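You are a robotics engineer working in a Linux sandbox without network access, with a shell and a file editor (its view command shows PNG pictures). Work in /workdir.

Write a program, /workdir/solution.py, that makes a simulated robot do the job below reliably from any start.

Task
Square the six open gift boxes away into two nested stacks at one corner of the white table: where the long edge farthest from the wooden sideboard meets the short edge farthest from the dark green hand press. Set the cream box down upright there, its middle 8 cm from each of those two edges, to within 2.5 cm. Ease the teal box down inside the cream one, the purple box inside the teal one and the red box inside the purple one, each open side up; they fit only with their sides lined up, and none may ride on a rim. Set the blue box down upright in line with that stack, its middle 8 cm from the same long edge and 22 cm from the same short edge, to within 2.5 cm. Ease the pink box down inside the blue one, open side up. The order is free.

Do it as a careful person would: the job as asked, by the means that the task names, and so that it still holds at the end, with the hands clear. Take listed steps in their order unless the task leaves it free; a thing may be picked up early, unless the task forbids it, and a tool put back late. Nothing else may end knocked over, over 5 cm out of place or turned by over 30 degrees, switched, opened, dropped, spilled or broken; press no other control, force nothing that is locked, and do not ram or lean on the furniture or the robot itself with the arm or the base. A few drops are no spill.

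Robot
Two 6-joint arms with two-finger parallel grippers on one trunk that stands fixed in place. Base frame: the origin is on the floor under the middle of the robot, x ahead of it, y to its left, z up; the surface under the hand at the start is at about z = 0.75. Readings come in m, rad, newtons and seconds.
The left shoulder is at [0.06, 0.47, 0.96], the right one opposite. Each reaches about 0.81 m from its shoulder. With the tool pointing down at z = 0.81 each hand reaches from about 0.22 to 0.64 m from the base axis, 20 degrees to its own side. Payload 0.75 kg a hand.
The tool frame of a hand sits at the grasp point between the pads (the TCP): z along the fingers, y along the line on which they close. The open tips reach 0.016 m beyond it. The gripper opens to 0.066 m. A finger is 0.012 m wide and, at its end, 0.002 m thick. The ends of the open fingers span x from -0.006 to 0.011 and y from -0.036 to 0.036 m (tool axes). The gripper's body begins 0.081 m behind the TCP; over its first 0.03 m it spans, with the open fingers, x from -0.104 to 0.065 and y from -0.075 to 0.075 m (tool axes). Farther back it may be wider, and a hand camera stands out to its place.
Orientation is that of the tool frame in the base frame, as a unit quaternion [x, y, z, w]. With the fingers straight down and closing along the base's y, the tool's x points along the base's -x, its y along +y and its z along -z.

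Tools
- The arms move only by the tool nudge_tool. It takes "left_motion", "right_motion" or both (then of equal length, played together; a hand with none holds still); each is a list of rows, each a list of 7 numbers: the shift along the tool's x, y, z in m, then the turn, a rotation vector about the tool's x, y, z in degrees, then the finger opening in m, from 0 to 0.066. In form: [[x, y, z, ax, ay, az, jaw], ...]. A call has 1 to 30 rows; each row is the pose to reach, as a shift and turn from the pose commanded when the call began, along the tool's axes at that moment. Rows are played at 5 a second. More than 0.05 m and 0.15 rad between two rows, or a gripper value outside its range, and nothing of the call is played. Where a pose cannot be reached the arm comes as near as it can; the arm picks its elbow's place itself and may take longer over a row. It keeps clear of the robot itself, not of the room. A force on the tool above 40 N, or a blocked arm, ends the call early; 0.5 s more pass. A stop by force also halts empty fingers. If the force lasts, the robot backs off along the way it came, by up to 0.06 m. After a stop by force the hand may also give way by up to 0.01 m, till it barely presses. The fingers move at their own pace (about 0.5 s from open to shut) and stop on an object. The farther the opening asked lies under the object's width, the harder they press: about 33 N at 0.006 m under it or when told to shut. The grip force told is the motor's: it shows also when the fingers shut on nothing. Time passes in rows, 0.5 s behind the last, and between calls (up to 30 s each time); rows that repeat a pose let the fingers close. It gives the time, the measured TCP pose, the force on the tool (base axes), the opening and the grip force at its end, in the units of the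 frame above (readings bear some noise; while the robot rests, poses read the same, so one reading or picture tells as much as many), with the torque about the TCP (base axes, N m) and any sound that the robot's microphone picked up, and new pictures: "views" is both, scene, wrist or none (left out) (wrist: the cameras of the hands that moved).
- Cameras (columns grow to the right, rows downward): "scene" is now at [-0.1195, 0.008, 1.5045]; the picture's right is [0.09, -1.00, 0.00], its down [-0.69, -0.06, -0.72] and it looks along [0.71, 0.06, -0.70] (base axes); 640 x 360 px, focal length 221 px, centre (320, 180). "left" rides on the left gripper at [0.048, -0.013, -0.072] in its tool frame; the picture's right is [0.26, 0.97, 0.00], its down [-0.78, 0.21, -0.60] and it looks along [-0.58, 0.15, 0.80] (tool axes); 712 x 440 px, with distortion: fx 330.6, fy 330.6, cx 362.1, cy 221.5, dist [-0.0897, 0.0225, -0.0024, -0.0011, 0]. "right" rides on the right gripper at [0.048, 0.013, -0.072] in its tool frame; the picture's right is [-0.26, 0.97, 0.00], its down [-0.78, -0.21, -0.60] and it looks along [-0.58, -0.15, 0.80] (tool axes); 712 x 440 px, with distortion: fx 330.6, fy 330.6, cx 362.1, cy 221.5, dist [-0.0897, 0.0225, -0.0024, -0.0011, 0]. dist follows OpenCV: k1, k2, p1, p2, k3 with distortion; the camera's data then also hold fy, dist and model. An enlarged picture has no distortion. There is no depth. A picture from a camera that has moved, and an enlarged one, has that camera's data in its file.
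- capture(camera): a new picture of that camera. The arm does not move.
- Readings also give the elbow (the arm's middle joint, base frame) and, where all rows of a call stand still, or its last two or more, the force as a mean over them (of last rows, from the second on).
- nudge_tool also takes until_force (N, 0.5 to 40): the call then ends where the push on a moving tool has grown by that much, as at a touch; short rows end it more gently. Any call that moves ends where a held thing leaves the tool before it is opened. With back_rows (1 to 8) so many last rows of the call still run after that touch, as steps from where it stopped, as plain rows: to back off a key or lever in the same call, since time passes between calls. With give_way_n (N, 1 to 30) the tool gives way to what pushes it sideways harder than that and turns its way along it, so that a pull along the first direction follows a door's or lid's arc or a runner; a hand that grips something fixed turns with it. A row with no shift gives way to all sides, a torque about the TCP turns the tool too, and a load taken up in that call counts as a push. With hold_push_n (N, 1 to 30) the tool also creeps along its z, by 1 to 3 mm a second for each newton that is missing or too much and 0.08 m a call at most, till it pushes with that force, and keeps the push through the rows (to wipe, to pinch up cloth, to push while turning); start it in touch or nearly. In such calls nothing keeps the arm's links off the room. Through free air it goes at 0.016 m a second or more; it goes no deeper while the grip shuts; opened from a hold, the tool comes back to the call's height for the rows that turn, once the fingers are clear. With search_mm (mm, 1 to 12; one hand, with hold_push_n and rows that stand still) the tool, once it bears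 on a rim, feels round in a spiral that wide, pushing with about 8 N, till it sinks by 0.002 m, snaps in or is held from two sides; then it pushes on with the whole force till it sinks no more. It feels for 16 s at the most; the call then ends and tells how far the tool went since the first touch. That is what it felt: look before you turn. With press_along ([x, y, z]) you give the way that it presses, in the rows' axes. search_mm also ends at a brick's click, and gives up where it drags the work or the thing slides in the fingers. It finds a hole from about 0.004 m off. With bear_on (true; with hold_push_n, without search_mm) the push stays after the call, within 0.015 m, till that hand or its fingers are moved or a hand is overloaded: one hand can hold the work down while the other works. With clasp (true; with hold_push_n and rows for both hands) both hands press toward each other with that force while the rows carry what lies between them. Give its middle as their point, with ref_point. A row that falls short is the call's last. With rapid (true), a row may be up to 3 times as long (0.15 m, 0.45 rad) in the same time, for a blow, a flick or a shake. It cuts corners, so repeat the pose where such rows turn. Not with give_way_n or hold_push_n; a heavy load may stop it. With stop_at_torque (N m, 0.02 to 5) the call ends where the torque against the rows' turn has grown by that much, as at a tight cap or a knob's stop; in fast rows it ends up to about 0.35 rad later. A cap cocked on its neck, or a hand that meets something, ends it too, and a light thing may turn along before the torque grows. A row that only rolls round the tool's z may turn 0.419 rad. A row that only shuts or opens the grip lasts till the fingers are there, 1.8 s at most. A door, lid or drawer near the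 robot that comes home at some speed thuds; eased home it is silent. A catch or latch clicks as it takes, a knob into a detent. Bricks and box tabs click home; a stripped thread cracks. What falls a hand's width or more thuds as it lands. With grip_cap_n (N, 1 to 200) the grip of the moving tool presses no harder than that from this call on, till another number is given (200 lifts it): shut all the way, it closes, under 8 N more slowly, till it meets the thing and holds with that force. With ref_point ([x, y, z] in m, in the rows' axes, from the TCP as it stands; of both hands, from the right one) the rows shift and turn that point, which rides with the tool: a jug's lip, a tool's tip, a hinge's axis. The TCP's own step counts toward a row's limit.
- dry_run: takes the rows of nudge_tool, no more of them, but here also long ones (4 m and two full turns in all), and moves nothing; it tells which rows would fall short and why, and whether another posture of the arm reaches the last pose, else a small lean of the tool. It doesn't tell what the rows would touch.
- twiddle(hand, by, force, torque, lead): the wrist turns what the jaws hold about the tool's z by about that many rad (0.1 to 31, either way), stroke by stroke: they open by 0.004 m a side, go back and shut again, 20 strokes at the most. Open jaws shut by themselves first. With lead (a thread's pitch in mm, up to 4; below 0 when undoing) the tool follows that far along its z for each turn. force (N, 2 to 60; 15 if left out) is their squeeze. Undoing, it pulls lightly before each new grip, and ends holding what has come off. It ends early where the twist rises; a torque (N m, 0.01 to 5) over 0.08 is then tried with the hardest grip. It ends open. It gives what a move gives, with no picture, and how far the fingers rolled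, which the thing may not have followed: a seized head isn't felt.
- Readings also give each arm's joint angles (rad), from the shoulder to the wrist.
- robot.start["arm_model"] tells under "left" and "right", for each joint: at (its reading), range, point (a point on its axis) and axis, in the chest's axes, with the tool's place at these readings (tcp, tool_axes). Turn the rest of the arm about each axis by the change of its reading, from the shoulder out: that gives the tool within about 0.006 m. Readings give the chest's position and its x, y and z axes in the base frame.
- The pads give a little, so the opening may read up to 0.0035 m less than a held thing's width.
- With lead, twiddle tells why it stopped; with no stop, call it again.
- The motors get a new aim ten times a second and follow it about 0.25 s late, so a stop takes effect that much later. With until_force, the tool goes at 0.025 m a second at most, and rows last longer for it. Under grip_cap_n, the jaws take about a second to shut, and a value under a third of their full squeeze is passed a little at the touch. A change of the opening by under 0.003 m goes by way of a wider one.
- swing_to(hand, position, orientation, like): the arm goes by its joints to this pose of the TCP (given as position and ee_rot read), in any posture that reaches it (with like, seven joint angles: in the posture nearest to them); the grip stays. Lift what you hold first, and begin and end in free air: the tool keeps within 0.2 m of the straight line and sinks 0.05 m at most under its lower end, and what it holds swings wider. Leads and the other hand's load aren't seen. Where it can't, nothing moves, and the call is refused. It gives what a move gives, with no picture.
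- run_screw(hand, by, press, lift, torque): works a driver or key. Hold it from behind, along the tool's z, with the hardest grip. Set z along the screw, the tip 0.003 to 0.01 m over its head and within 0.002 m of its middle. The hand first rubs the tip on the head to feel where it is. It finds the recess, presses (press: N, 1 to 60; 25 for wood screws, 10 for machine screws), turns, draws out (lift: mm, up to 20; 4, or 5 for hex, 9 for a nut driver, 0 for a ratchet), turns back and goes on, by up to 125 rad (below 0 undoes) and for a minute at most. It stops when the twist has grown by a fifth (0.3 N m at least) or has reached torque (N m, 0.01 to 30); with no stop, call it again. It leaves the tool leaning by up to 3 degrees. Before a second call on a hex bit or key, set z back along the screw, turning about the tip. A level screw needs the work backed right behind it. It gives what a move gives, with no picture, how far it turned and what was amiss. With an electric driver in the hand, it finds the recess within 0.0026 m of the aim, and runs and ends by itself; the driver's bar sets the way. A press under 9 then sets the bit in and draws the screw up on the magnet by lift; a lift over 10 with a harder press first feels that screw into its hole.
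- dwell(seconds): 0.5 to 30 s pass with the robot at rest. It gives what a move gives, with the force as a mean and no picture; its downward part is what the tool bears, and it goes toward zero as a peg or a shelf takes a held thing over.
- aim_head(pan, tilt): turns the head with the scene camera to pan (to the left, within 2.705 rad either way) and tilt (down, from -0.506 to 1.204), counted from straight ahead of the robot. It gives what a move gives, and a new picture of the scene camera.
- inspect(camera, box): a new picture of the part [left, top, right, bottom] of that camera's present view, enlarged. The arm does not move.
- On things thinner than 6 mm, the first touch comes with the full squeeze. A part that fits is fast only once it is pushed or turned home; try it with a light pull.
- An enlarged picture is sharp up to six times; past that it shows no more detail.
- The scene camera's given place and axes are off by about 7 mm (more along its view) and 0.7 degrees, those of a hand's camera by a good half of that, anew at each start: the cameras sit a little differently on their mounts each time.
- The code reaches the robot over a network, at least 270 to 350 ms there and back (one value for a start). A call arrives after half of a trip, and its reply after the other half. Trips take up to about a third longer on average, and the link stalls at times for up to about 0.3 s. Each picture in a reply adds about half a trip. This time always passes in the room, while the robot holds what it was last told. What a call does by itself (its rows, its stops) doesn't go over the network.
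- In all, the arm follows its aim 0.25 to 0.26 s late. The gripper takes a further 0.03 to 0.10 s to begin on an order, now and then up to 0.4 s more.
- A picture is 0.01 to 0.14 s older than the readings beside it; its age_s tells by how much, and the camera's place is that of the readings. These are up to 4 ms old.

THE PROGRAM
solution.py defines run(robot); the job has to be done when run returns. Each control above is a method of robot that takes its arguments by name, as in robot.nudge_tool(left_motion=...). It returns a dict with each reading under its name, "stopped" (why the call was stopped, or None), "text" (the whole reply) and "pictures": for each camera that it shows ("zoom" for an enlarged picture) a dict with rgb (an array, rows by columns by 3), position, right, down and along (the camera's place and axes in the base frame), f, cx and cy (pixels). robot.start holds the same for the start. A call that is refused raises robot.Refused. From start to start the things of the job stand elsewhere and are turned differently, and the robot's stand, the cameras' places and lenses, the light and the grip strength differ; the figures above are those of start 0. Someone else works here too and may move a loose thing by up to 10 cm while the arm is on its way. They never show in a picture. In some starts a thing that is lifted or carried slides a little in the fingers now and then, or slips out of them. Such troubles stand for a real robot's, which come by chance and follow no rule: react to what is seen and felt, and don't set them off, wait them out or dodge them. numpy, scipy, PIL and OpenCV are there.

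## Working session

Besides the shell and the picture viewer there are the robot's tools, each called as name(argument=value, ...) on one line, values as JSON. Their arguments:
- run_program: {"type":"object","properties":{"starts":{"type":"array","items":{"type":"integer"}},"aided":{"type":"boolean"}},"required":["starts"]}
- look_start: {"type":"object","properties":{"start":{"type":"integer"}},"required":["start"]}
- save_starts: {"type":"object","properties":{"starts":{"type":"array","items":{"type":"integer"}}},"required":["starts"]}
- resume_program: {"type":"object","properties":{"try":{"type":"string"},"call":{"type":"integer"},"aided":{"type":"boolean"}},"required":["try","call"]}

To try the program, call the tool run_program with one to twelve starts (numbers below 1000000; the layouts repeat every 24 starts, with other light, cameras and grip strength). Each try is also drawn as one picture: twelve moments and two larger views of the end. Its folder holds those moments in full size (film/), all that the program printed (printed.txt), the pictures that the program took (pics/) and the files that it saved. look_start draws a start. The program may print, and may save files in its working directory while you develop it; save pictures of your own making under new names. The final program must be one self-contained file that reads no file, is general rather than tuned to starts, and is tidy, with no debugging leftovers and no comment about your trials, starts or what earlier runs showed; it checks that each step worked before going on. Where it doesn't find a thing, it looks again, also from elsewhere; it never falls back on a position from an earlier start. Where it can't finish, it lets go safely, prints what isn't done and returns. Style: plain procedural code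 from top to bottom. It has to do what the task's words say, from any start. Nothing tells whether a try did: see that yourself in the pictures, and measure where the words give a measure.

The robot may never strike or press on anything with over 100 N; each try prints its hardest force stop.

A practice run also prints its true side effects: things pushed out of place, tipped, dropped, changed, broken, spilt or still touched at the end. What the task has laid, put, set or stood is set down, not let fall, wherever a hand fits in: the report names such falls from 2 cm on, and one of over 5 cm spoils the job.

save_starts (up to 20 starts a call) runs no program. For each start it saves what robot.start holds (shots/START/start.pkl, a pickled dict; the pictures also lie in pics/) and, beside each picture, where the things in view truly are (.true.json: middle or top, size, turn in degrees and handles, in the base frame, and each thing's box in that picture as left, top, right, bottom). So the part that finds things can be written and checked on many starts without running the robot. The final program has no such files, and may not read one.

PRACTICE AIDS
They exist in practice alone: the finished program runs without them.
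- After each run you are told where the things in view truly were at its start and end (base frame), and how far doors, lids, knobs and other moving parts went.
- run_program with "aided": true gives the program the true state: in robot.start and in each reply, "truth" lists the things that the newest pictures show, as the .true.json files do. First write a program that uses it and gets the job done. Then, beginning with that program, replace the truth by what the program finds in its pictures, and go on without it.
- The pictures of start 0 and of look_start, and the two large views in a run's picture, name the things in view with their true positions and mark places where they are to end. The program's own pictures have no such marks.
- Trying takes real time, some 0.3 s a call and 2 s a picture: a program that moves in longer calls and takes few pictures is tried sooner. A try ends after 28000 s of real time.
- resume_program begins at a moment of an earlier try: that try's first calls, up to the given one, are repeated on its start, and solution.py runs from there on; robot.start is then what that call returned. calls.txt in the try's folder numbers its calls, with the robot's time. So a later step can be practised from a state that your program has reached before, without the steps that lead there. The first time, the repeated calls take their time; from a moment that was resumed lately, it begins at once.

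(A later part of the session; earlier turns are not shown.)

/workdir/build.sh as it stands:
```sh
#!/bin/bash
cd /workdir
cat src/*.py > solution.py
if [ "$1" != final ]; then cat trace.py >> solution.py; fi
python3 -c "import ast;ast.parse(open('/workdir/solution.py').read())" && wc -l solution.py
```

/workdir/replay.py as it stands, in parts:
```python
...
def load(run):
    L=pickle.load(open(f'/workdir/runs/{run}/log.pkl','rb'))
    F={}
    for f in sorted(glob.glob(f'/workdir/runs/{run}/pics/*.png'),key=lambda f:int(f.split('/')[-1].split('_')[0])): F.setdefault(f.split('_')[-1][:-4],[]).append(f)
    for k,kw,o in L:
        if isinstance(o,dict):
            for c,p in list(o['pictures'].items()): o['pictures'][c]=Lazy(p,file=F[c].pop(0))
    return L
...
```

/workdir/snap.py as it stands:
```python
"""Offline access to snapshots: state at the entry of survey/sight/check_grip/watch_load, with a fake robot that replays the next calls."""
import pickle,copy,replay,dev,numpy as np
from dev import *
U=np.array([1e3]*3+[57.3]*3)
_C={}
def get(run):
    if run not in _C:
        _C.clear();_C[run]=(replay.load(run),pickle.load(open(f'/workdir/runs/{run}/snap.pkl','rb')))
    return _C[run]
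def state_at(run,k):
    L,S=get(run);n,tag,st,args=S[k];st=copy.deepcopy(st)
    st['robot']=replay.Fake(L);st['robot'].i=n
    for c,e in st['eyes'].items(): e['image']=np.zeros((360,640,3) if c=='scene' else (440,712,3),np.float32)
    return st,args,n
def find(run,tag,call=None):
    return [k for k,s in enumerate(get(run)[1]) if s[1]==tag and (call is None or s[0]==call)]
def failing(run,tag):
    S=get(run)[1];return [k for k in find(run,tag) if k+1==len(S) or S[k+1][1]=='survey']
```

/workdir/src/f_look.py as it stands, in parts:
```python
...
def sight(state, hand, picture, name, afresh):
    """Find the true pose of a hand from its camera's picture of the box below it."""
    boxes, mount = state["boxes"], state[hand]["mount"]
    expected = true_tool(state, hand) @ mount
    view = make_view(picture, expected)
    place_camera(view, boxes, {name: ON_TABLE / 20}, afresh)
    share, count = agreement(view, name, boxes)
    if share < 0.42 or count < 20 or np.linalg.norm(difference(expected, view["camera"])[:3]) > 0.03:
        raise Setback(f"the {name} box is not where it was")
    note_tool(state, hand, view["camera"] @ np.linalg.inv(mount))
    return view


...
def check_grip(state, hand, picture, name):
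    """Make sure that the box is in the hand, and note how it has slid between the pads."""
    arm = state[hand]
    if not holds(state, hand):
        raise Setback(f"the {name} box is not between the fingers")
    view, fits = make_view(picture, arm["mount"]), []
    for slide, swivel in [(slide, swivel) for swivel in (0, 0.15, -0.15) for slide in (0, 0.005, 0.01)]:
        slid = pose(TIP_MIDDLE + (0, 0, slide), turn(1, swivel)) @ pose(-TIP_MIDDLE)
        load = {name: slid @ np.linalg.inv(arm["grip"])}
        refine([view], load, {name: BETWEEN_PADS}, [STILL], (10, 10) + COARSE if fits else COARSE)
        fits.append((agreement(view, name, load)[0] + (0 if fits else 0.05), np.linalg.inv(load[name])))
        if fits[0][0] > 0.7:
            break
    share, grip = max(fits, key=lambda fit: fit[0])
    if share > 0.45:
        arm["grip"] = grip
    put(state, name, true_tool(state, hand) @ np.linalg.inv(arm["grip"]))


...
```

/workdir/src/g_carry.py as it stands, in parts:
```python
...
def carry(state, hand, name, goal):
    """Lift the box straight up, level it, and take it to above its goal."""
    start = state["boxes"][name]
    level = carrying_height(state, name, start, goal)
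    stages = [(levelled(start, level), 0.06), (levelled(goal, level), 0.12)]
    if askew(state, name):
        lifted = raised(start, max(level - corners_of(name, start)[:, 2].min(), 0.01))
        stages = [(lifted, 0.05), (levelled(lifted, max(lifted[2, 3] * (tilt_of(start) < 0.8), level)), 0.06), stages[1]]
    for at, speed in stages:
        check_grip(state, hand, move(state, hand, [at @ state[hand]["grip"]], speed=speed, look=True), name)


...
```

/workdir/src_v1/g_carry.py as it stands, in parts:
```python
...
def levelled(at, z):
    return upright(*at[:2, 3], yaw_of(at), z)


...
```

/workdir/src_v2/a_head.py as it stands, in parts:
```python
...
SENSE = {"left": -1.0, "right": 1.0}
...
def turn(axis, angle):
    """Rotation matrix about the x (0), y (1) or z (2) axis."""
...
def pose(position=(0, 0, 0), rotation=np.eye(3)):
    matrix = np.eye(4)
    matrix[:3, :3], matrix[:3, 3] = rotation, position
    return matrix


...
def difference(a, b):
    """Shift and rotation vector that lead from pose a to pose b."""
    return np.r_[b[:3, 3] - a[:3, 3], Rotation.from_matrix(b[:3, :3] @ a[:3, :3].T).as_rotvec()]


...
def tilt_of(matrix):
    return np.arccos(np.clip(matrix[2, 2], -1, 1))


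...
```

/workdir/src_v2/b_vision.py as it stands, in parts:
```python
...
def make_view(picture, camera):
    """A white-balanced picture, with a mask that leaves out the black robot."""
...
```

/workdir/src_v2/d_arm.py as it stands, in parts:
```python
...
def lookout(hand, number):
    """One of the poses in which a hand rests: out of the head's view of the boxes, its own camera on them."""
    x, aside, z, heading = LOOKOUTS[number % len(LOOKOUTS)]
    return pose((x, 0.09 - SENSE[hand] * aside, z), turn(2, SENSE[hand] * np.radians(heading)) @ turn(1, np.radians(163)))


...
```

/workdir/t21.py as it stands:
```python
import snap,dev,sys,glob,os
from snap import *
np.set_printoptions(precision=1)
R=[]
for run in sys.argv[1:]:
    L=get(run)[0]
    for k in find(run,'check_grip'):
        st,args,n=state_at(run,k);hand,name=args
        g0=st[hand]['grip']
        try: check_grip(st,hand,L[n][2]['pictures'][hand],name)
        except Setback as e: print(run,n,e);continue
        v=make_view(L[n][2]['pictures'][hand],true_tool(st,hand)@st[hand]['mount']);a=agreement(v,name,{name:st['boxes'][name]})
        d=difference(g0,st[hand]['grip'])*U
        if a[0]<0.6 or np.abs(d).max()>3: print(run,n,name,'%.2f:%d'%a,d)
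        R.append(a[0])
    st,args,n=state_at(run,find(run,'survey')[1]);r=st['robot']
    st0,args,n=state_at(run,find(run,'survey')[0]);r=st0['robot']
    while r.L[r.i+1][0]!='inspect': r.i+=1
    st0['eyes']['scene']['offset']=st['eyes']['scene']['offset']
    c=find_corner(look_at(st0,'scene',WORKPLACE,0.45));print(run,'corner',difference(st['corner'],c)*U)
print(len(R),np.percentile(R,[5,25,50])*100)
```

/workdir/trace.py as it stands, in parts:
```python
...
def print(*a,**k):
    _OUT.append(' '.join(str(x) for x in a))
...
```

View /workdir/v/a.png

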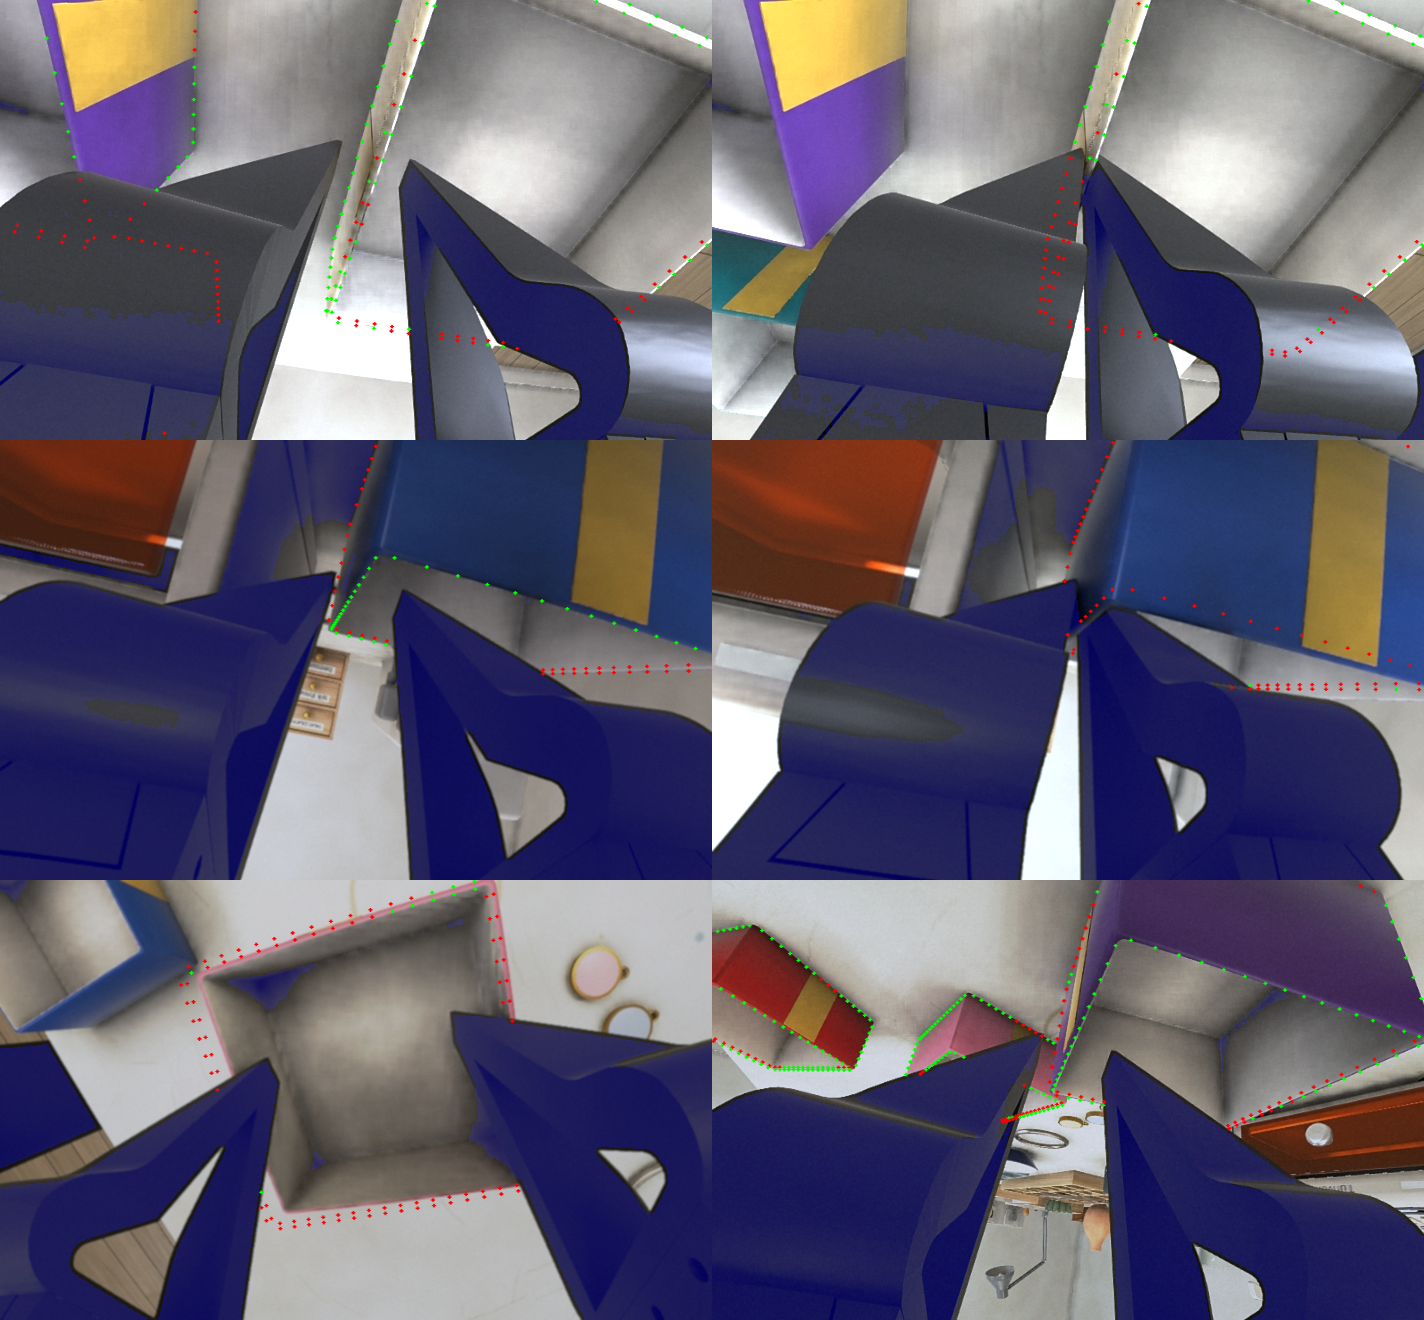

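```bash
cd /workdir && cat > t23.py <<'EOF'
import snap,dev,sys,glob
from snap import *
R=[]
for run in [r.split('/')[1] for r in sorted(glob.glob('runs/01[45]*/snap.pkl'))]:
    L=get(run)[0];out=[]
    for k in find(run,'sight'):
        n,tag,st,(hand,name,af)=get(run)[1][k]
        if st[hand]['jaw']>0.03 or hand!='left': continue
        p=L[n][2]['pictures'][hand];v=make_view(p,np.eye(4));rgb=p['rgb']
        reg=(slice(200,330),slice(40,220))
        out.append((v['free'][reg].mean(),np.percentile(rgb[reg].max(2),90),np.percentile(v['image'][reg].max(2),90),np.percentile(rgb.mean(2),90),np.median(rgb[reg].max(2)/v['image'][reg].max(2)),n))
    o=np.array(out);print(run,'free max %.2f'%o[:,0].max(),'raw',o[:,1].min(),o[:,1].max(),'norm %.2f %.2f'%(o[:,2].min(),o[:,2].max()),'worst',o[o[:,2].argmax()])
EOF
python3 t23.py
```

```text
014_start12 free max 0.54 raw 99.0 192.0 norm 0.52 0.84 worst [  0.51 192.     0.84 236.   219.   156.  ]
014_start13 free max 0.15 raw 28.0 70.0 norm 0.13 0.34 worst [  0.15  70.     0.34 206.67 205.39  36.  ]
014_start14 free max 0.52 raw 62.0 238.0 norm 0.30 1.25 worst [  0.52 230.     1.25 205.33 193.    36.  ]
014_start15 free max 0.73 raw 66.0 101.0 norm 0.28 0.55 worst [  0.73 101.     0.55 205.67 185.    34.  ]
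014_start18 free max 0.26 raw 27.0 230.0 norm 0.15 1.16 worst [  0.19 230.     1.16 225.33 203.    19.  ]
014_start9 free max 0.17 raw 36.0 80.0 norm 0.23 0.36 worst [  0.17  80.     0.36 221.   220.   134.  ]
015_start20 free max 0.32 raw 38.0 85.0 norm 0.17 0.39 worst [  0.32  84.     0.39 236.   221.    40.  ]
015_start21 free max 0.35 raw 48.0 69.0 norm 0.26 0.37 worst [  0.35  69.     0.37 201.67 185.   163.  ]
015_start22 free max 0.31 raw 56.0 75.0 norm 0.27 0.42 worst [  0.31  75.     0.42 171.   188.    82.  ]
015_start24 free max 0.17 raw 47.0 81.0 norm 0.21 0.36 worst [  0.15  80.     0.36 226.33 220.    76.  ]
015_start25 free max 0.08 raw 27.0 64.0 norm 0.13 0.28 worst [  0.07  59.     0.28 200.33 215.83 204.  ]
015_start26 free max 0.70 raw 115.0 243.0 norm 0.54 1.13 worst [  0.7  243.     1.13 248.   200.81  23.  ]
015_start27 free max 0.10 raw 41.0 72.0 norm 0.18 0.31 worst [  0.1   61.     0.31 196.67 193.    38.  ]
015_start28 free max 0.53 raw 49.0 96.0 norm 0.24 0.51 worst [  0.53  87.     0.51 174.67 170.   165.  ]
015_start29 free max 0.30 raw 33.0 200.10000000000218 norm 0.16 0.95 worst [  0.28 200.1    0.95 213.67 207.57  39.  ]
015_start30 free max 0.87 raw 51.0 91.0 norm 0.24 0.48 worst [  0.49  91.     0.48 225.67 195.52 234.  ]
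015_start31 free max 0.78 raw 40.0 105.0 norm 0.20 0.74 worst [  0.78 105.     0.74 151.67 146.14  39.  ]
```

```bash
cd /workdir && python3 - <<'EOF'
def sub(f,a,b):
    s=open('src/'+f).read();assert s.count(a)==1,(f,a,s.count(a));open('src/'+f,'w').write(s.replace(a,b))
sub('f_look.py','''    if share < 0.42 or count < 20 or np.linalg.norm(difference(expected, view["camera"])[:3]) > 0.03:''','''    jump = np.linalg.norm(difference(expected, view["camera"])[:3])
    if share < (0.42 if afresh else 0.33) or count < 20 or jump > 0.03:''')
sub('f_look.py','for slide in (0, 0.005, 0.01)]','for slide in (0, 0.005, 0.01, 0.015)]')
sub('d_arm.py','''    return pose((x, 0.09 - SENSE[hand] * aside, z), turn(2, SENSE[hand] * np.radians(heading)) @ turn(1, np.radians(163)))''','''    attitude = turn(2, SENSE[hand] * np.radians(heading)) @ turn(1, np.radians(163))
    return pose((x, 0.09 - SENSE[hand] * aside, z), attitude)''')
sub('g_carry.py','''        stages = [(lifted, 0.05), (levelled(lifted, max(lifted[2, 3] * (tilt_of(start) < 0.8), level)), 0.06), stages[1]]''','''        righted = levelled(lifted, max(lifted[2, 3] * (tilt_of(start) < 0.8), level))
        stages = [(lifted, 0.05), (righted, 0.06), stages[1]]''')
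EOF
python3 t21.py 015_start24; grep -n "#29[0-9]" runs/015_start24/trace.txt | cut -c1-230; awk 'length>120{print FILENAME": "FNR}' src/*.py; ./build.sh
```

```text
015_start24 110 purple 0.55:69 [-0.5  1.8  8.   2.2 -0.3  0. ]
015_start24 111 purple 0.75:72 [-0.1 -0.6  3.7  1.  -0.6  0.2]
015_start24 146 purple 0.53:101 [ 0.3  1.8  6.4 -0.9  0.1 -0. ]
015_start24 294 pink 0.11:95 [0. 0. 0. 0. 0. 0.]
015_start24 corner [0. 0. 0. 0. 0. 0.]
33 [54.4 67.2 72.6]
188:#290   sight pink 1.00:90 err [ 3.8  8.3 -0.3 -1.1  0.2  1.3] miss [-1.5 -9.3 27.8 -0.1 -0.2 -0. ]
189:#291   sight pink 0.88:81 err [ 3.6  7.9 -0.6 -1.5 -0.   1.1] miss [-1.5 -0.4  0.2 -0.3 -0.3 -0.3]
190:#292   grip pink 0.74:88 w 52.5 change [ 0.1  0.3 -1.   0.1 -0.8  0.1] depth 17.4 wall -34.3
191:#293   grip pink 0.79:87 w 52.5 change [-0.  -0.   0.2  0.1 -0.  -0. ] depth 17.2 wall -34.3
192:#294   grip pink 0.46:93 w 57.0 change [ 0.2  2.3  4.5 -0.4  1.3 -0.2] depth 12.8 wall -34.5
193:#295   grip pink 0.52:86 w 57.3 change [ 0.3  0.2  0.2 -0.1  0.8 -0.1] depth 12.7 wall -34.3
194:#297   watch pink 0.92:87/0.82:97 rel xy [ 3.8 -1.3] over rim [32.1 23.2 21.8 30.7] yaw -0.2 host 0.96:90/0.62:63[416.8  18.5] TRUE [ 1. -1.] z 24 yaw 0 tilt 6 err [ 2.9  7.3 -0.9 -1.1 -6.7  0.9]
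1435 solution.py
```

run_program(starts=[22,23,24,27,30,46,37,49], aided=true)

```text
start 22: the program ran to its end; ended at 27 s after 9 calls; force stops 0; side effects: none; picture: runs/016_start22/film.png
truly, at the start (base frame, m): large gift box middle [0.364, 0.1, 0.771], turned 82.0 degrees; table front strip top [0.41, -0.65, 0.75], turned -90.0 degrees; wide gift box middle [0.505, 0.237, 0.773], turned -1.0 degrees; spare box top [0.364, 0.1, 0.754], turned 82.0 degrees; tall gift box middle [0.525, 0.106, 0.778], turned -83.0 degrees; stock box top [0.505, 0.237, 0.754], turned -1.0 degrees; small gift box middle [0.342, -0.051, 0.768], turned 155.0 degrees; medium gift box middle [0.742, 0.249, 0.773], turned -95.0 degrees; small gift box middle [0.523, -0.011, 0.768], turned -167.0 degrees; resin pendant middle [0.613, -0.026, 0.752], turned -110.0 degrees; resin pendant middle [0.613, -0.096, 0.752], turned -60.0 degrees; resin pendant middle [0.623, -0.061, 0.752], turned -85.0 degrees; metal bangle middle [0.625, -0.19, 0.753], turned -90.0 degrees; uv lamp start key middle [0.73, 0.07, 0.829], slid to -0.0 (shut 0.0, open 0.002)
truly, at the end (base frame, m): large gift box middle [0.364, 0.1, 0.771], turned 82.0 degrees; table front strip top [0.41, -0.65, 0.75], turned -90.0 degrees; wide gift box middle [0.505, 0.237, 0.773], turned -1.0 degrees; spare box top [0.364, 0.1, 0.754], turned 82.0 degrees; tall gift box middle [0.525, 0.106, 0.778], turned -83.0 degrees; stock box top [0.505, 0.237, 0.754], turned -1.0 degrees; small gift box middle [0.342, -0.051, 0.768], turned 155.0 degrees; medium gift box middle [0.742, 0.249, 0.773], turned -95.0 degrees; small gift box middle [0.523, -0.011, 0.768], turned -167.0 degrees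; stray pony bead middle [0.585, -0.25, 0.752], turned -90.0 degrees; white triangle scoop middle [0.6, -0.477, 0.77], turned 116.0 degrees; finger ring middle [0.633, -0.31, 0.76], turned -90.0 degrees; finger ring middle [0.634, -0.341, 0.76], turned -50.0 degrees; ring dish middle [0.635, -0.325, 0.762], turned -90.0 degrees; metal bangle middle [0.625, -0.19, 0.753], turned -90.0 degrees
truly, parts that move: uv lamp start key slides from 0 (shut) to 2 (open) mm: -0 at the start, -0 to -0 on the way, -0 at the end
['Traceback (most recent call last):\n  File "solution.py", line 1428, in run\n    try: _run(_Rec(robot))\n         ~~~~^^^^^^^^^^^^^\n  File "solution.py", line 1338, in run\n    advance(state, name)\n    ~~~~~~~^^^^^^^^^^^^^\n  File "solution.py", line 1326, in advance\n    return shift_box(state, name, direct, host)\n  File "solution.py", line 1381, in g\n    o=f(*a,**k)\n  File "solution.py", line 1381, in g\n    o=f(*a,**k)\n  File "solution.py", line 1261, in shift_box\n    refuges = [goal] * 2 * askew(state, name) + [origin] * 3\n              ~~~~~~~~~~~^~~~~~~~~~~~~~~~~~~~\nTypeError: can\'t multiply sequence by non-int of type \'numpy.bool\'\n'] setbacks 0 calls 10 pics 8 cpu 10

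start 23: the program ran to its end; ended at 28 s after 10 calls; force stops 0; side effects: none; picture: runs/016_start23/film.png
truly, at the start (base frame, m): large gift box middle [0.297, 0.076, 0.771], turned 133.0 degrees; table front strip top [0.36, -0.65, 0.75], turned -90.0 degrees; wide gift box middle [0.463, 0.237, 0.773], turned 161.0 degrees; spare box top [0.297, 0.076, 0.754], turned 133.0 degrees; tall gift box middle [0.449, 0.092, 0.778], turned -84.0 degrees; stock box top [0.463, 0.237, 0.754], turned 161.0 degrees; small gift box middle [0.415, -0.124, 0.768], turned 70.0 degrees; stock box top [0.449, 0.092, 0.754], turned -84.0 degrees; medium gift box middle [0.643, 0.257, 0.773], turned -84.0 degrees; small gift box middle [0.45, -0.02, 0.768], turned -90.0 degrees; stock box top [0.643, 0.257, 0.754], turned -84.0 degrees; resin pendant middle [0.563, -0.026, 0.752], turned -110.0 degrees; resin pendant middle [0.563, -0.095, 0.752], turned -60.0 degrees; resin pendant middle [0.573, -0.061, 0.752], turned -85.0 degrees; metal bangle middle [0.575, -0.19, 0.753], turned -90.0 degrees; uv lamp start key middle [0.68, 0.07, 0.829], slid to -0.0 (shut 0.0, open 0.002)
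truly, at the end (base frame, m): large gift box middle [0.297, 0.076, 0.771], turned 133.0 degrees; table front strip top [0.36, -0.65, 0.75], turned -90.0 degrees; wide gift box middle [0.463, 0.237, 0.773], turned 161.0 degrees; spare box top [0.297, 0.076, 0.754], turned 133.0 degrees; tall gift box middle [0.449, 0.092, 0.778], turned -84.0 degrees; stock box top [0.463, 0.237, 0.754], turned 161.0 degrees; small gift box middle [0.415, -0.124, 0.768], turned 70.0 degrees; stock box top [0.449, 0.092, 0.754], turned -84.0 degrees; medium gift box middle [0.643, 0.257, 0.773], turned -84.0 degrees; small gift box middle [0.45, -0.02, 0.768], turned -90.0 degrees; stock box top [0.643, 0.257, 0.754], turned -84.0 degrees; stray pony bead middle [0.535, -0.25, 0.752], turned -90.0 degrees; finger ring middle [0.583, -0.31, 0.76], turned -90.0 degrees; finger ring middle [0.584, -0.341, 0.76], turned -50.0 degrees; ring dish middle [0.585, -0.325, 0.762], turned -90.0 degrees; white triangle scoop middle [0.55, -0.477, 0.77], turned 116.0 degrees
truly, parts that move: uv lamp start key slides from 0 (shut) to 2 (open) mm: -0 at the start, -0 to -0 on the way, -0 at the end
['Traceback (most recent call last):\n  File "solution.py", line 1428, in run\n    try: _run(_Rec(robot))\n         ~~~~^^^^^^^^^^^^^\n  File "solution.py", line 1338, in run\n    advance(state, name)\n    ~~~~~~~^^^^^^^^^^^^^\n  File "solution.py", line 1326, in advance\n    return shift_box(state, name, direct, host)\n  File "solution.py", line 1381, in g\n    o=f(*a,**k)\n  File "solution.py", line 1381, in g\n    o=f(*a,**k)\n  File "solution.py", line 1261, in shift_box\n    refuges = [goal] * 2 * askew(state, name) + [origin] * 3\n              ~~~~~~~~~~~^~~~~~~~~~~~~~~~~~~~\nTypeError: can\'t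 multiply sequence by non-int of type \'numpy.bool\'\n'] setbacks 0 calls 11 pics 8 cpu 9

start 24: the program ran to its end; ended at 28 s after 10 calls; force stops 0; side effects: none; picture: runs/016_start24/film.png
truly, at the start (base frame, m): large gift box middle [0.428, 0.02, 0.771], turned 0.0 degrees; table front strip top [0.46, -0.75, 0.75], turned -90.0 degrees; wide gift box middle [0.55, 0.15, 0.773], turned -90.0 degrees; spare box top [0.428, 0.02, 0.754], turned 0.0 degrees; tall gift box middle [0.577, 0.027, 0.778], turned -68.0 degrees; stock box top [0.55, 0.15, 0.754], turned -90.0 degrees; small gift box middle [0.405, -0.147, 0.768], turned 137.0 degrees; medium gift box middle [0.686, 0.177, 0.773], turned 98.0 degrees; small gift box middle [0.538, -0.112, 0.768], turned -9.0 degrees; resin pendant middle [0.663, -0.126, 0.752], turned -110.0 degrees; resin pendant middle [0.663, -0.196, 0.752], turned -60.0 degrees; resin pendant middle [0.673, -0.161, 0.752], turned -85.0 degrees
truly, at the end (base frame, m): large gift box middle [0.428, 0.02, 0.771], turned 0.0 degrees; table front strip top [0.46, -0.75, 0.75], turned -90.0 degrees; wide gift box middle [0.55, 0.15, 0.773], turned -90.0 degrees; spare box top [0.428, 0.02, 0.754], turned 0.0 degrees; tall gift box middle [0.577, 0.027, 0.778], turned -68.0 degrees; stock box top [0.55, 0.15, 0.754], turned -90.0 degrees; small gift box middle [0.405, -0.147, 0.768], turned 137.0 degrees; medium gift box middle [0.686, 0.177, 0.773], turned 98.0 degrees; small gift box middle [0.538, -0.112, 0.768], turned -9.0 degrees; stray pony bead middle [0.635, -0.35, 0.752], turned -90.0 degrees
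['Traceback (most recent call last):\n  File "solution.py", line 1428, in run\n    try: _run(_Rec(robot))\n         ~~~~^^^^^^^^^^^^^\n  File "solution.py", line 1338, in run\n    advance(state, name)\n    ~~~~~~~^^^^^^^^^^^^^\n  File "solution.py", line 1326, in advance\n    return shift_box(state, name, direct, host)\n  File "solution.py", line 1381, in g\n    o=f(*a,**k)\n  File "solution.py", line 1381, in g\n    o=f(*a,**k)\n  File "solution.py", line 1261, in shift_box\n    refuges = [goal] * 2 * askew(state, name) + [origin] * 3\n              ~~~~~~~~~~~^~~~~~~~~~~~~~~~~~~~\nTypeError: can\'t multiply sequence by non-int of type \'numpy.bool\'\n'] setbacks 0 calls 11 pics 9 cpu 10

start 27: the program ran to its end; ended at 26 s after 9 calls; force stops 0; side effects: none; picture: runs/016_start27/film.png
truly, at the start (base frame, m): large gift box middle [0.371, -0.006, 0.771], turned -120.0 degrees; table front strip top [0.41, -0.75, 0.75], turned -90.0 degrees; wide gift box middle [0.5, 0.15, 0.773], turned -90.0 degrees; spare box top [0.371, -0.006, 0.754], turned -120.0 degrees; tall gift box middle [0.51, 0.01, 0.778], turned -90.0 degrees; stock box top [0.5, 0.15, 0.754], turned -90.0 degrees; small gift box middle [0.388, -0.17, 0.768], turned 76.0 degrees; medium gift box middle [0.627, 0.072, 0.773], turned -159.0 degrees; small gift box middle [0.511, -0.128, 0.768], turned -161.0 degrees; stock box top [0.627, 0.072, 0.754], turned -159.0 degrees; resin pendant middle [0.613, -0.126, 0.752], turned -110.0 degrees; resin pendant middle [0.613, -0.196, 0.752], turned -60.0 degrees; resin pendant middle [0.623, -0.161, 0.752], turned -85.0 degrees; metal bangle middle [0.625, -0.29, 0.753], turned -90.0 degrees; uv lamp start key middle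 [0.73, -0.03, 0.829], slid to -0.0 (shut 0.0, open 0.002); uv lamp tray middle [0.738, 0.01, 0.768], slid to 0.0 (shut 0.0, open 0.095)
truly, at the end (base frame, m): large gift box middle [0.371, -0.006, 0.771], turned -120.0 degrees; table front strip top [0.41, -0.75, 0.75], turned -90.0 degrees; wide gift box middle [0.5, 0.15, 0.773], turned -90.0 degrees; spare box top [0.371, -0.006, 0.754], turned -120.0 degrees; tall gift box middle [0.51, 0.01, 0.778], turned -90.0 degrees; stock box top [0.5, 0.15, 0.754], turned -90.0 degrees; small gift box middle [0.388, -0.17, 0.768], turned 76.0 degrees; medium gift box middle [0.627, 0.072, 0.773], turned -159.0 degrees; small gift box middle [0.511, -0.128, 0.768], turned -161.0 degrees; stock box top [0.627, 0.072, 0.754], turned -159.0 degrees; metal bangle middle [0.625, -0.29, 0.753], turned -90.0 degrees; resin pendant middle [0.613, -0.196, 0.752], turned -60.0 degrees; resin pendant middle [0.623, -0.161, 0.752], turned -85.0 degrees; ring dish middle [0.635, -0.425, 0.762], turned -90.0 degrees; resin pendant middle [0.613, -0.126, 0.752], turned -110.0 degrees
truly, parts that move: uv lamp start key slides from 0 (shut) to 2 (open) mm: -0 at the start, -0 to -0 on the way, -0 at the end; uv lamp tray slides from 0 (shut) to 95 (open) mm: 0 at the start, 0 to 0 on the way, 0 at the end
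['Traceback (most recent call last):\n  File "solution.py", line 1428, in run\n    try: _run(_Rec(robot))\n         ~~~~^^^^^^^^^^^^^\n  File "solution.py", line 1338, in run\n    advance(state, name)\n    ~~~~~~~^^^^^^^^^^^^^\n  File "solution.py", line 1326, in advance\n    return shift_box(state, name, direct, host)\n  File "solution.py", line 1381, in g\n    o=f(*a,**k)\n  File "solution.py", line 1381, in g\n    o=f(*a,**k)\n  File "solution.py", line 1261, in shift_box\n    refuges = [goal] * 2 * askew(state, name) + [origin] * 3\n              ~~~~~~~~~~~^~~~~~~~~~~~~~~~~~~~\nTypeError: can\'t multiply sequence by non-int of type \'numpy.bool\'\n'] setbacks 0 calls 10 pics 7 cpu 10

start 30: the program ran to its end; ended at 24 s after 8 calls; force stops 0; side effects: none; picture: runs/016_start30/film.png
truly, at the start (base frame, m): large gift box middle [0.341, 0.11, 0.771], turned -90.0 degrees; wide gift box middle [0.498, 0.238, 0.773], turned -179.0 degrees; spare box top [0.341, 0.11, 0.754], turned -90.0 degrees; tall gift box middle [0.502, 0.088, 0.778], turned 88.0 degrees; stock box top [0.498, 0.238, 0.754], turned -179.0 degrees; small gift box middle [0.402, -0.112, 0.768], turned -173.0 degrees; stock box top [0.502, 0.088, 0.754], turned 88.0 degrees; medium gift box middle [0.629, 0.143, 0.773], turned -102.0 degrees; small gift box middle [0.523, -0.06, 0.768], turned -40.0 degrees; stock box top [0.629, 0.143, 0.754], turned -102.0 degrees; resin pendant middle [0.613, -0.076, 0.752], turned -110.0 degrees; resin pendant middle [0.613, -0.145, 0.752], turned -60.0 degrees; resin pendant middle [0.623, -0.111, 0.752], turned -85.0 degrees; metal bangle middle [0.625, -0.24, 0.753], turned -90.0 degrees; uv lamp start key middle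 [0.73, 0.02, 0.829], slid to -0.0 (shut 0.0, open 0.002)
truly, at the end (base frame, m): large gift box middle [0.341, 0.11, 0.771], turned -90.0 degrees; table front strip top [0.41, -0.7, 0.75], turned -90.0 degrees; wide gift box middle [0.498, 0.238, 0.773], turned -179.0 degrees; spare box top [0.341, 0.11, 0.754], turned -90.0 degrees; tall gift box middle [0.502, 0.088, 0.778], turned 88.0 degrees; stock box top [0.498, 0.238, 0.754], turned -179.0 degrees; small gift box middle [0.402, -0.112, 0.768], turned -173.0 degrees; stock box top [0.502, 0.088, 0.754], turned 88.0 degrees; medium gift box middle [0.629, 0.143, 0.773], turned -102.0 degrees; small gift box middle [0.523, -0.06, 0.768], turned -40.0 degrees; stock box top [0.629, 0.143, 0.754], turned -102.0 degrees; stray pony bead middle [0.585, -0.3, 0.752], turned -90.0 degrees; metal bangle middle [0.625, -0.24, 0.753], turned -90.0 degrees; finger ring middle [0.633, -0.36, 0.76], turned -90.0 degrees; ring dish middle [0.635, -0.375, 0.762], turned -90.0 degrees; resin pendant middle [0.613, -0.145, 0.752], turned -60.0 degrees
truly, parts that move: uv lamp start key slides from 0 (shut) to 2 (open) mm: -0 at the start, -0 to -0 on the way, -0 at the end
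['Traceback (most recent call last):\n  File "solution.py", line 1428, in run\n    try: _run(_Rec(robot))\n         ~~~~^^^^^^^^^^^^^\n  File "solution.py", line 1338, in run\n    advance(state, name)\n    ~~~~~~~^^^^^^^^^^^^^\n  File "solution.py", line 1326, in advance\n    return shift_box(state, name, direct, host)\n  File "solution.py", line 1381, in g\n    o=f(*a,**k)\n  File "solution.py", line 1381, in g\n    o=f(*a,**k)\n  File "solution.py", line 1261, in shift_box\n    refuges = [goal] * 2 * askew(state, name) + [origin] * 3\n              ~~~~~~~~~~~^~~~~~~~~~~~~~~~~~~~\nTypeError: can\'t multiply sequence by non-int of type \'numpy.bool\'\n'] setbacks 0 calls 9 pics 7 cpu 9

start 46: the program ran to its end; ended at 28 s after 9 calls; force stops 0; side effects: none; picture: runs/016_start46/film.png
truly, at the start (base frame, m): large gift box middle [0.364, 0.1, 0.771], turned 82.0 degrees; table front strip top [0.41, -0.65, 0.75], turned -90.0 degrees; wide gift box middle [0.505, 0.237, 0.773], turned -1.0 degrees; spare box top [0.364, 0.1, 0.754], turned 82.0 degrees; tall gift box middle [0.525, 0.106, 0.778], turned -83.0 degrees; stock box top [0.505, 0.237, 0.754], turned -1.0 degrees; small gift box middle [0.342, -0.051, 0.768], turned 155.0 degrees; stock box top [0.525, 0.106, 0.754], turned -83.0 degrees; medium gift box middle [0.742, 0.249, 0.773], turned -95.0 degrees; small gift box middle [0.523, -0.011, 0.768], turned -167.0 degrees; resin pendant middle [0.613, -0.026, 0.752], turned -110.0 degrees; resin pendant middle [0.613, -0.096, 0.752], turned -60.0 degrees; resin pendant middle [0.623, -0.061, 0.752], turned -85.0 degrees
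truly, at the end (base frame, m): large gift box middle [0.364, 0.1, 0.771], turned 82.0 degrees; table front strip top [0.41, -0.65, 0.75], turned -90.0 degrees; wide gift box middle [0.505, 0.237, 0.773], turned -1.0 degrees; spare box top [0.364, 0.1, 0.754], turned 82.0 degrees; tall gift box middle [0.525, 0.106, 0.778], turned -83.0 degrees; stock box top [0.505, 0.237, 0.754], turned -1.0 degrees; small gift box middle [0.342, -0.051, 0.768], turned 155.0 degrees; stock box top [0.525, 0.106, 0.754], turned -83.0 degrees; medium gift box middle [0.742, 0.249, 0.773], turned -95.0 degrees; small gift box middle [0.523, -0.011, 0.768], turned -167.0 degrees; stray pony bead middle [0.585, -0.25, 0.752], turned -90.0 degrees; white triangle scoop middle [0.6, -0.477, 0.77], turned 116.0 degrees; finger ring middle [0.633, -0.31, 0.76], turned -90.0 degrees; finger ring middle [0.634, -0.341, 0.76], turned -50.0 degrees; ring dish middle [0.635, -0.325, 0.762], turned -90.0 degrees; metal bangle middle [0.625, -0.19, 0.753], turned -90.0 degrees
['Traceback (most recent call last):\n  File "solution.py", line 1428, in run\n    try: _run(_Rec(robot))\n         ~~~~^^^^^^^^^^^^^\n  File "solution.py", line 1338, in run\n    advance(state, name)\n    ~~~~~~~^^^^^^^^^^^^^\n  File "solution.py", line 1326, in advance\n    return shift_box(state, name, direct, host)\n  File "solution.py", line 1381, in g\n    o=f(*a,**k)\n  File "solution.py", line 1381, in g\n    o=f(*a,**k)\n  File "solution.py", line 1261, in shift_box\n    refuges = [goal] * 2 * askew(state, name) + [origin] * 3\n              ~~~~~~~~~~~^~~~~~~~~~~~~~~~~~~~\nTypeError: can\'t multiply sequence by non-int of type \'numpy.bool\'\n'] setbacks 0 calls 10 pics 8 cpu 14

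start 37: the program ran to its end; ended at 24 s after 8 calls; force stops 0; side effects: none; picture: runs/016_start37/film.png
truly, at the start (base frame, m): large gift box middle [0.354, -0.093, 0.771], turned -9.0 degrees; table front strip top [0.41, -0.75, 0.75], turned -90.0 degrees; wide gift box middle [0.492, 0.126, 0.773], turned -91.0 degrees; spare box top [0.354, -0.093, 0.754], turned -9.0 degrees; tall gift box middle [0.525, -0.007, 0.778], turned 1.0 degrees; stock box top [0.492, 0.126, 0.754], turned -91.0 degrees; small gift box middle [0.374, -0.233, 0.768], turned 63.0 degrees; medium gift box middle [0.616, 0.12, 0.773], turned -163.0 degrees; small gift box middle [0.509, -0.165, 0.768], turned 47.0 degrees; stock box top [0.616, 0.12, 0.754], turned -163.0 degrees; resin pendant middle [0.613, -0.196, 0.752], turned -60.0 degrees; resin pendant middle [0.613, -0.126, 0.752], turned -110.0 degrees; resin pendant middle [0.623, -0.161, 0.752], turned -85.0 degrees; uv lamp start key middle [0.73, -0.03, 0.829], slid to -0.0 (shut 0.0, open 0.002)
truly, at the end (base frame, m): large gift box middle [0.354, -0.093, 0.771], turned -9.0 degrees; table front strip top [0.41, -0.75, 0.75], turned -90.0 degrees; wide gift box middle [0.492, 0.126, 0.773], turned -91.0 degrees; spare box top [0.354, -0.093, 0.754], turned -9.0 degrees; tall gift box middle [0.525, -0.007, 0.778], turned 1.0 degrees; stock box top [0.492, 0.126, 0.754], turned -91.0 degrees; small gift box middle [0.374, -0.233, 0.768], turned 63.0 degrees; medium gift box middle [0.616, 0.12, 0.773], turned -163.0 degrees; small gift box middle [0.509, -0.165, 0.768], turned 47.0 degrees; stock box top [0.616, 0.12, 0.754], turned -163.0 degrees; stray pony bead middle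 [0.585, -0.35, 0.752], turned -90.0 degrees; metal bangle middle [0.625, -0.29, 0.753], turned -90.0 degrees; resin pendant middle [0.613, -0.196, 0.752], turned -60.0 degrees; resin pendant middle [0.623, -0.161, 0.752], turned -85.0 degrees; ring dish middle [0.635, -0.425, 0.762], turned -90.0 degrees; resin pendant middle [0.613, -0.126, 0.752], turned -110.0 degrees
truly, parts that move: uv lamp start key slides from 0 (shut) to 2 (open) mm: -0 at the start, -0 to -0 on the way, -0 at the end
['Traceback (most recent call last):\n  File "solution.py", line 1428, in run\n    try: _run(_Rec(robot))\n         ~~~~^^^^^^^^^^^^^\n  File "solution.py", line 1338, in run\n    advance(state, name)\n    ~~~~~~~^^^^^^^^^^^^^\n  File "solution.py", line 1326, in advance\n    return shift_box(state, name, direct, host)\n  File "solution.py", line 1381, in g\n    o=f(*a,**k)\n  File "solution.py", line 1381, in g\n    o=f(*a,**k)\n  File "solution.py", line 1261, in shift_box\n    refuges = [goal] * 2 * askew(state, name) + [origin] * 3\n              ~~~~~~~~~~~^~~~~~~~~~~~~~~~~~~~\nTypeError: can\'t multiply sequence by non-int of type \'numpy.bool\'\n'] setbacks 0 calls 9 pics 7 cpu 8

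start 49: the program ran to its end; ended at 25 s after 9 calls; force stops 0; side effects: none; picture: runs/016_start49/film.png
truly, at the start (base frame, m): large gift box middle [0.36, -0.03, 0.771], turned -90.0 degrees; table front strip top [0.41, -0.75, 0.75], turned -90.0 degrees; wide gift box middle [0.495, 0.172, 0.773], turned 152.0 degrees; spare box top [0.36, -0.03, 0.754], turned -90.0 degrees; tall gift box middle [0.533, -0.001, 0.778], turned -167.0 degrees; stock box top [0.495, 0.172, 0.754], turned 152.0 degrees; small gift box middle [0.324, -0.242, 0.768], turned 39.0 degrees; medium gift box middle [0.634, 0.174, 0.773], turned 174.0 degrees; small gift box middle [0.52, -0.137, 0.768], turned 120.0 degrees; stock box top [0.634, 0.174, 0.754], turned 174.0 degrees; resin pendant middle [0.613, -0.196, 0.752], turned -60.0 degrees; resin pendant middle [0.613, -0.126, 0.752], turned -110.0 degrees; resin pendant middle [0.623, -0.161, 0.752], turned -85.0 degrees; metal bangle middle [0.625, -0.29, 0.753], turned -90.0 degrees; finger ring middle [0.633, -0.41, 0.76], turned -90.0 degrees; uv lamp start key middle [0.73, -0.03, 0.829], slid to -0.0 (shut 0.0, open 0.002)
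truly, at the end (base frame, m): large gift box middle [0.36, -0.03, 0.771], turned -90.0 degrees; table front strip top [0.41, -0.75, 0.75], turned -90.0 degrees; wide gift box middle [0.495, 0.172, 0.773], turned 152.0 degrees; spare box top [0.36, -0.03, 0.754], turned -90.0 degrees; tall gift box middle [0.533, -0.001, 0.778], turned -167.0 degrees; stock box top [0.495, 0.172, 0.754], turned 152.0 degrees; small gift box middle [0.324, -0.242, 0.768], turned 39.0 degrees; medium gift box middle [0.634, 0.174, 0.773], turned 174.0 degrees; small gift box middle [0.52, -0.137, 0.768], turned 120.0 degrees; stock box top [0.634, 0.174, 0.754], turned 174.0 degrees; stray pony bead middle [0.585, -0.35, 0.752], turned -90.0 degrees; metal bangle middle [0.625, -0.29, 0.753], turned -90.0 degrees; resin pendant middle [0.613, -0.196, 0.752], turned -60.0 degrees; resin pendant middle [0.623, -0.161, 0.752], turned -85.0 degrees; ring dish middle [0.635, -0.425, 0.762], turned -90.0 degrees; resin pendant middle [0.613, -0.126, 0.752], turned -110.0 degrees
truly, parts that move: uv lamp start key slides from 0 (shut) to 2 (open) mm: -0 at the start, -0 to -0 on the way, -0 at the end
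['Traceback (most recent call last):\n  File "solution.py", line 1428, in run\n    try: _run(_Rec(robot))\n         ~~~~^^^^^^^^^^^^^\n  File "solution.py", line 1338, in run\n    advance(state, name)\n    ~~~~~~~^^^^^^^^^^^^^\n  File "solution.py", line 1326, in advance\n    return shift_box(state, name, direct, host)\n  File "solution.py", line 1381, in g\n    o=f(*a,**k)\n  File "solution.py", line 1381, in g\n    o=f(*a,**k)\n  File "solution.py", line 1261, in shift_box\n    refuges = [goal] * 2 * askew(state, name) + [origin] * 3\n              ~~~~~~~~~~~^~~~~~~~~~~~~~~~~~~~\nTypeError: can\'t multiply sequence by non-int of type \'numpy.bool\'\n'] setbacks 0 calls 10 pics 7 cpu 9
```

```bash
cd /workdir && sed -i 's/refuges = \[goal\] \* 2 \* askew(state, name) + \[origin\] \* 3/refuges = [goal if askew(state, name) else origin] * 2 + [origin] * 2/' src/g_carry.py && ./build.sh && cat > smoke.py <<'EOF'
"""smoke.py RUN : run solution.py against logged replies, skipping ahead where the order of calls differs."""
import sys,replay,numpy as np
L=replay.load(sys.argv[1])
class Fake(replay.Fake):
    def __getattr__(s,k):
        def f(**kw):
            def ok(c):
                if c[0]!=k: return False
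                if k=='inspect': return c[1]['camera']==kw['camera']
                if k=='nudge_tool': return set(c[1])==set(kw) and c[1]['views']==kw['views']
                return True
            for j in list(range(s.i+1,min(s.i+4,len(L))))+list(range(s.i,0,-1))+list(range(s.i,len(L))):
                if ok(L[j]):
                    s.i=max(s.i,j);s.n=s.__dict__.get('n',0)+1
                    if s.n>int(sys.argv[2]): raise replay.End()
                    return L[j][2]
        return f
G={};exec(compile(open('solution.py').read(),'solution.py','exec'),G)
try: G['run'](Fake(L))
except replay.End: pass
print('\n'.join(o[:150] for o in G.get('_OUT',[]) if 'SHIFT' in o or 'Setback' in o or 'Trace' in o))
EOF
OMP_NUM_THREADS=1 python3 smoke.py 015_start21 120
```

```text
1435 solution.py
['Setback: the teal box is not seen in the hand'] setbacks 1 calls 121 pics 81 cpu 53
#8 SHIFT cream -> [299.2 200.2] left cost 0.1 lean 0 q [ 1.1  0.4  1.9  0.   0.8 -1. ] [ 1.   0.3  2.2 -0.   0.7 -0.6] mount [-8.3 -2.5  2.2] {-1: 1, 
#31 SHIFT teal -> cream left cost 0.0 lean 0 q [ 0.5  0.7  1.4 -0.   1.1  2.1] [ 0.7  0.4  1.9 -0.   0.8  2.3] mount [-8.3 -2.5  2.2] {-1: 1, 1: 1}
Setback: the teal box is not seen in the hand
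#62 SHIFT purple -> teal left cost 0.0 lean 0 q [ 0.8  0.7  1.3 -0.   1.1 -2. ] [ 0.8  0.2  2.2 -0.   0.7 -2.4] mount [-5.2 -1.  -4.9] {-1: 2, 1: 2}
#101 SHIFT red -> [292.8 -59.9] right cost 1.8 lean 0 q [ 1.   0.6  1.6 -0.   0.9  0.9] [1.1 0.7 1.4 0.  1.  1.1] mount [1.2 3.1 1.2] {-1: 1, 1: 1}
```

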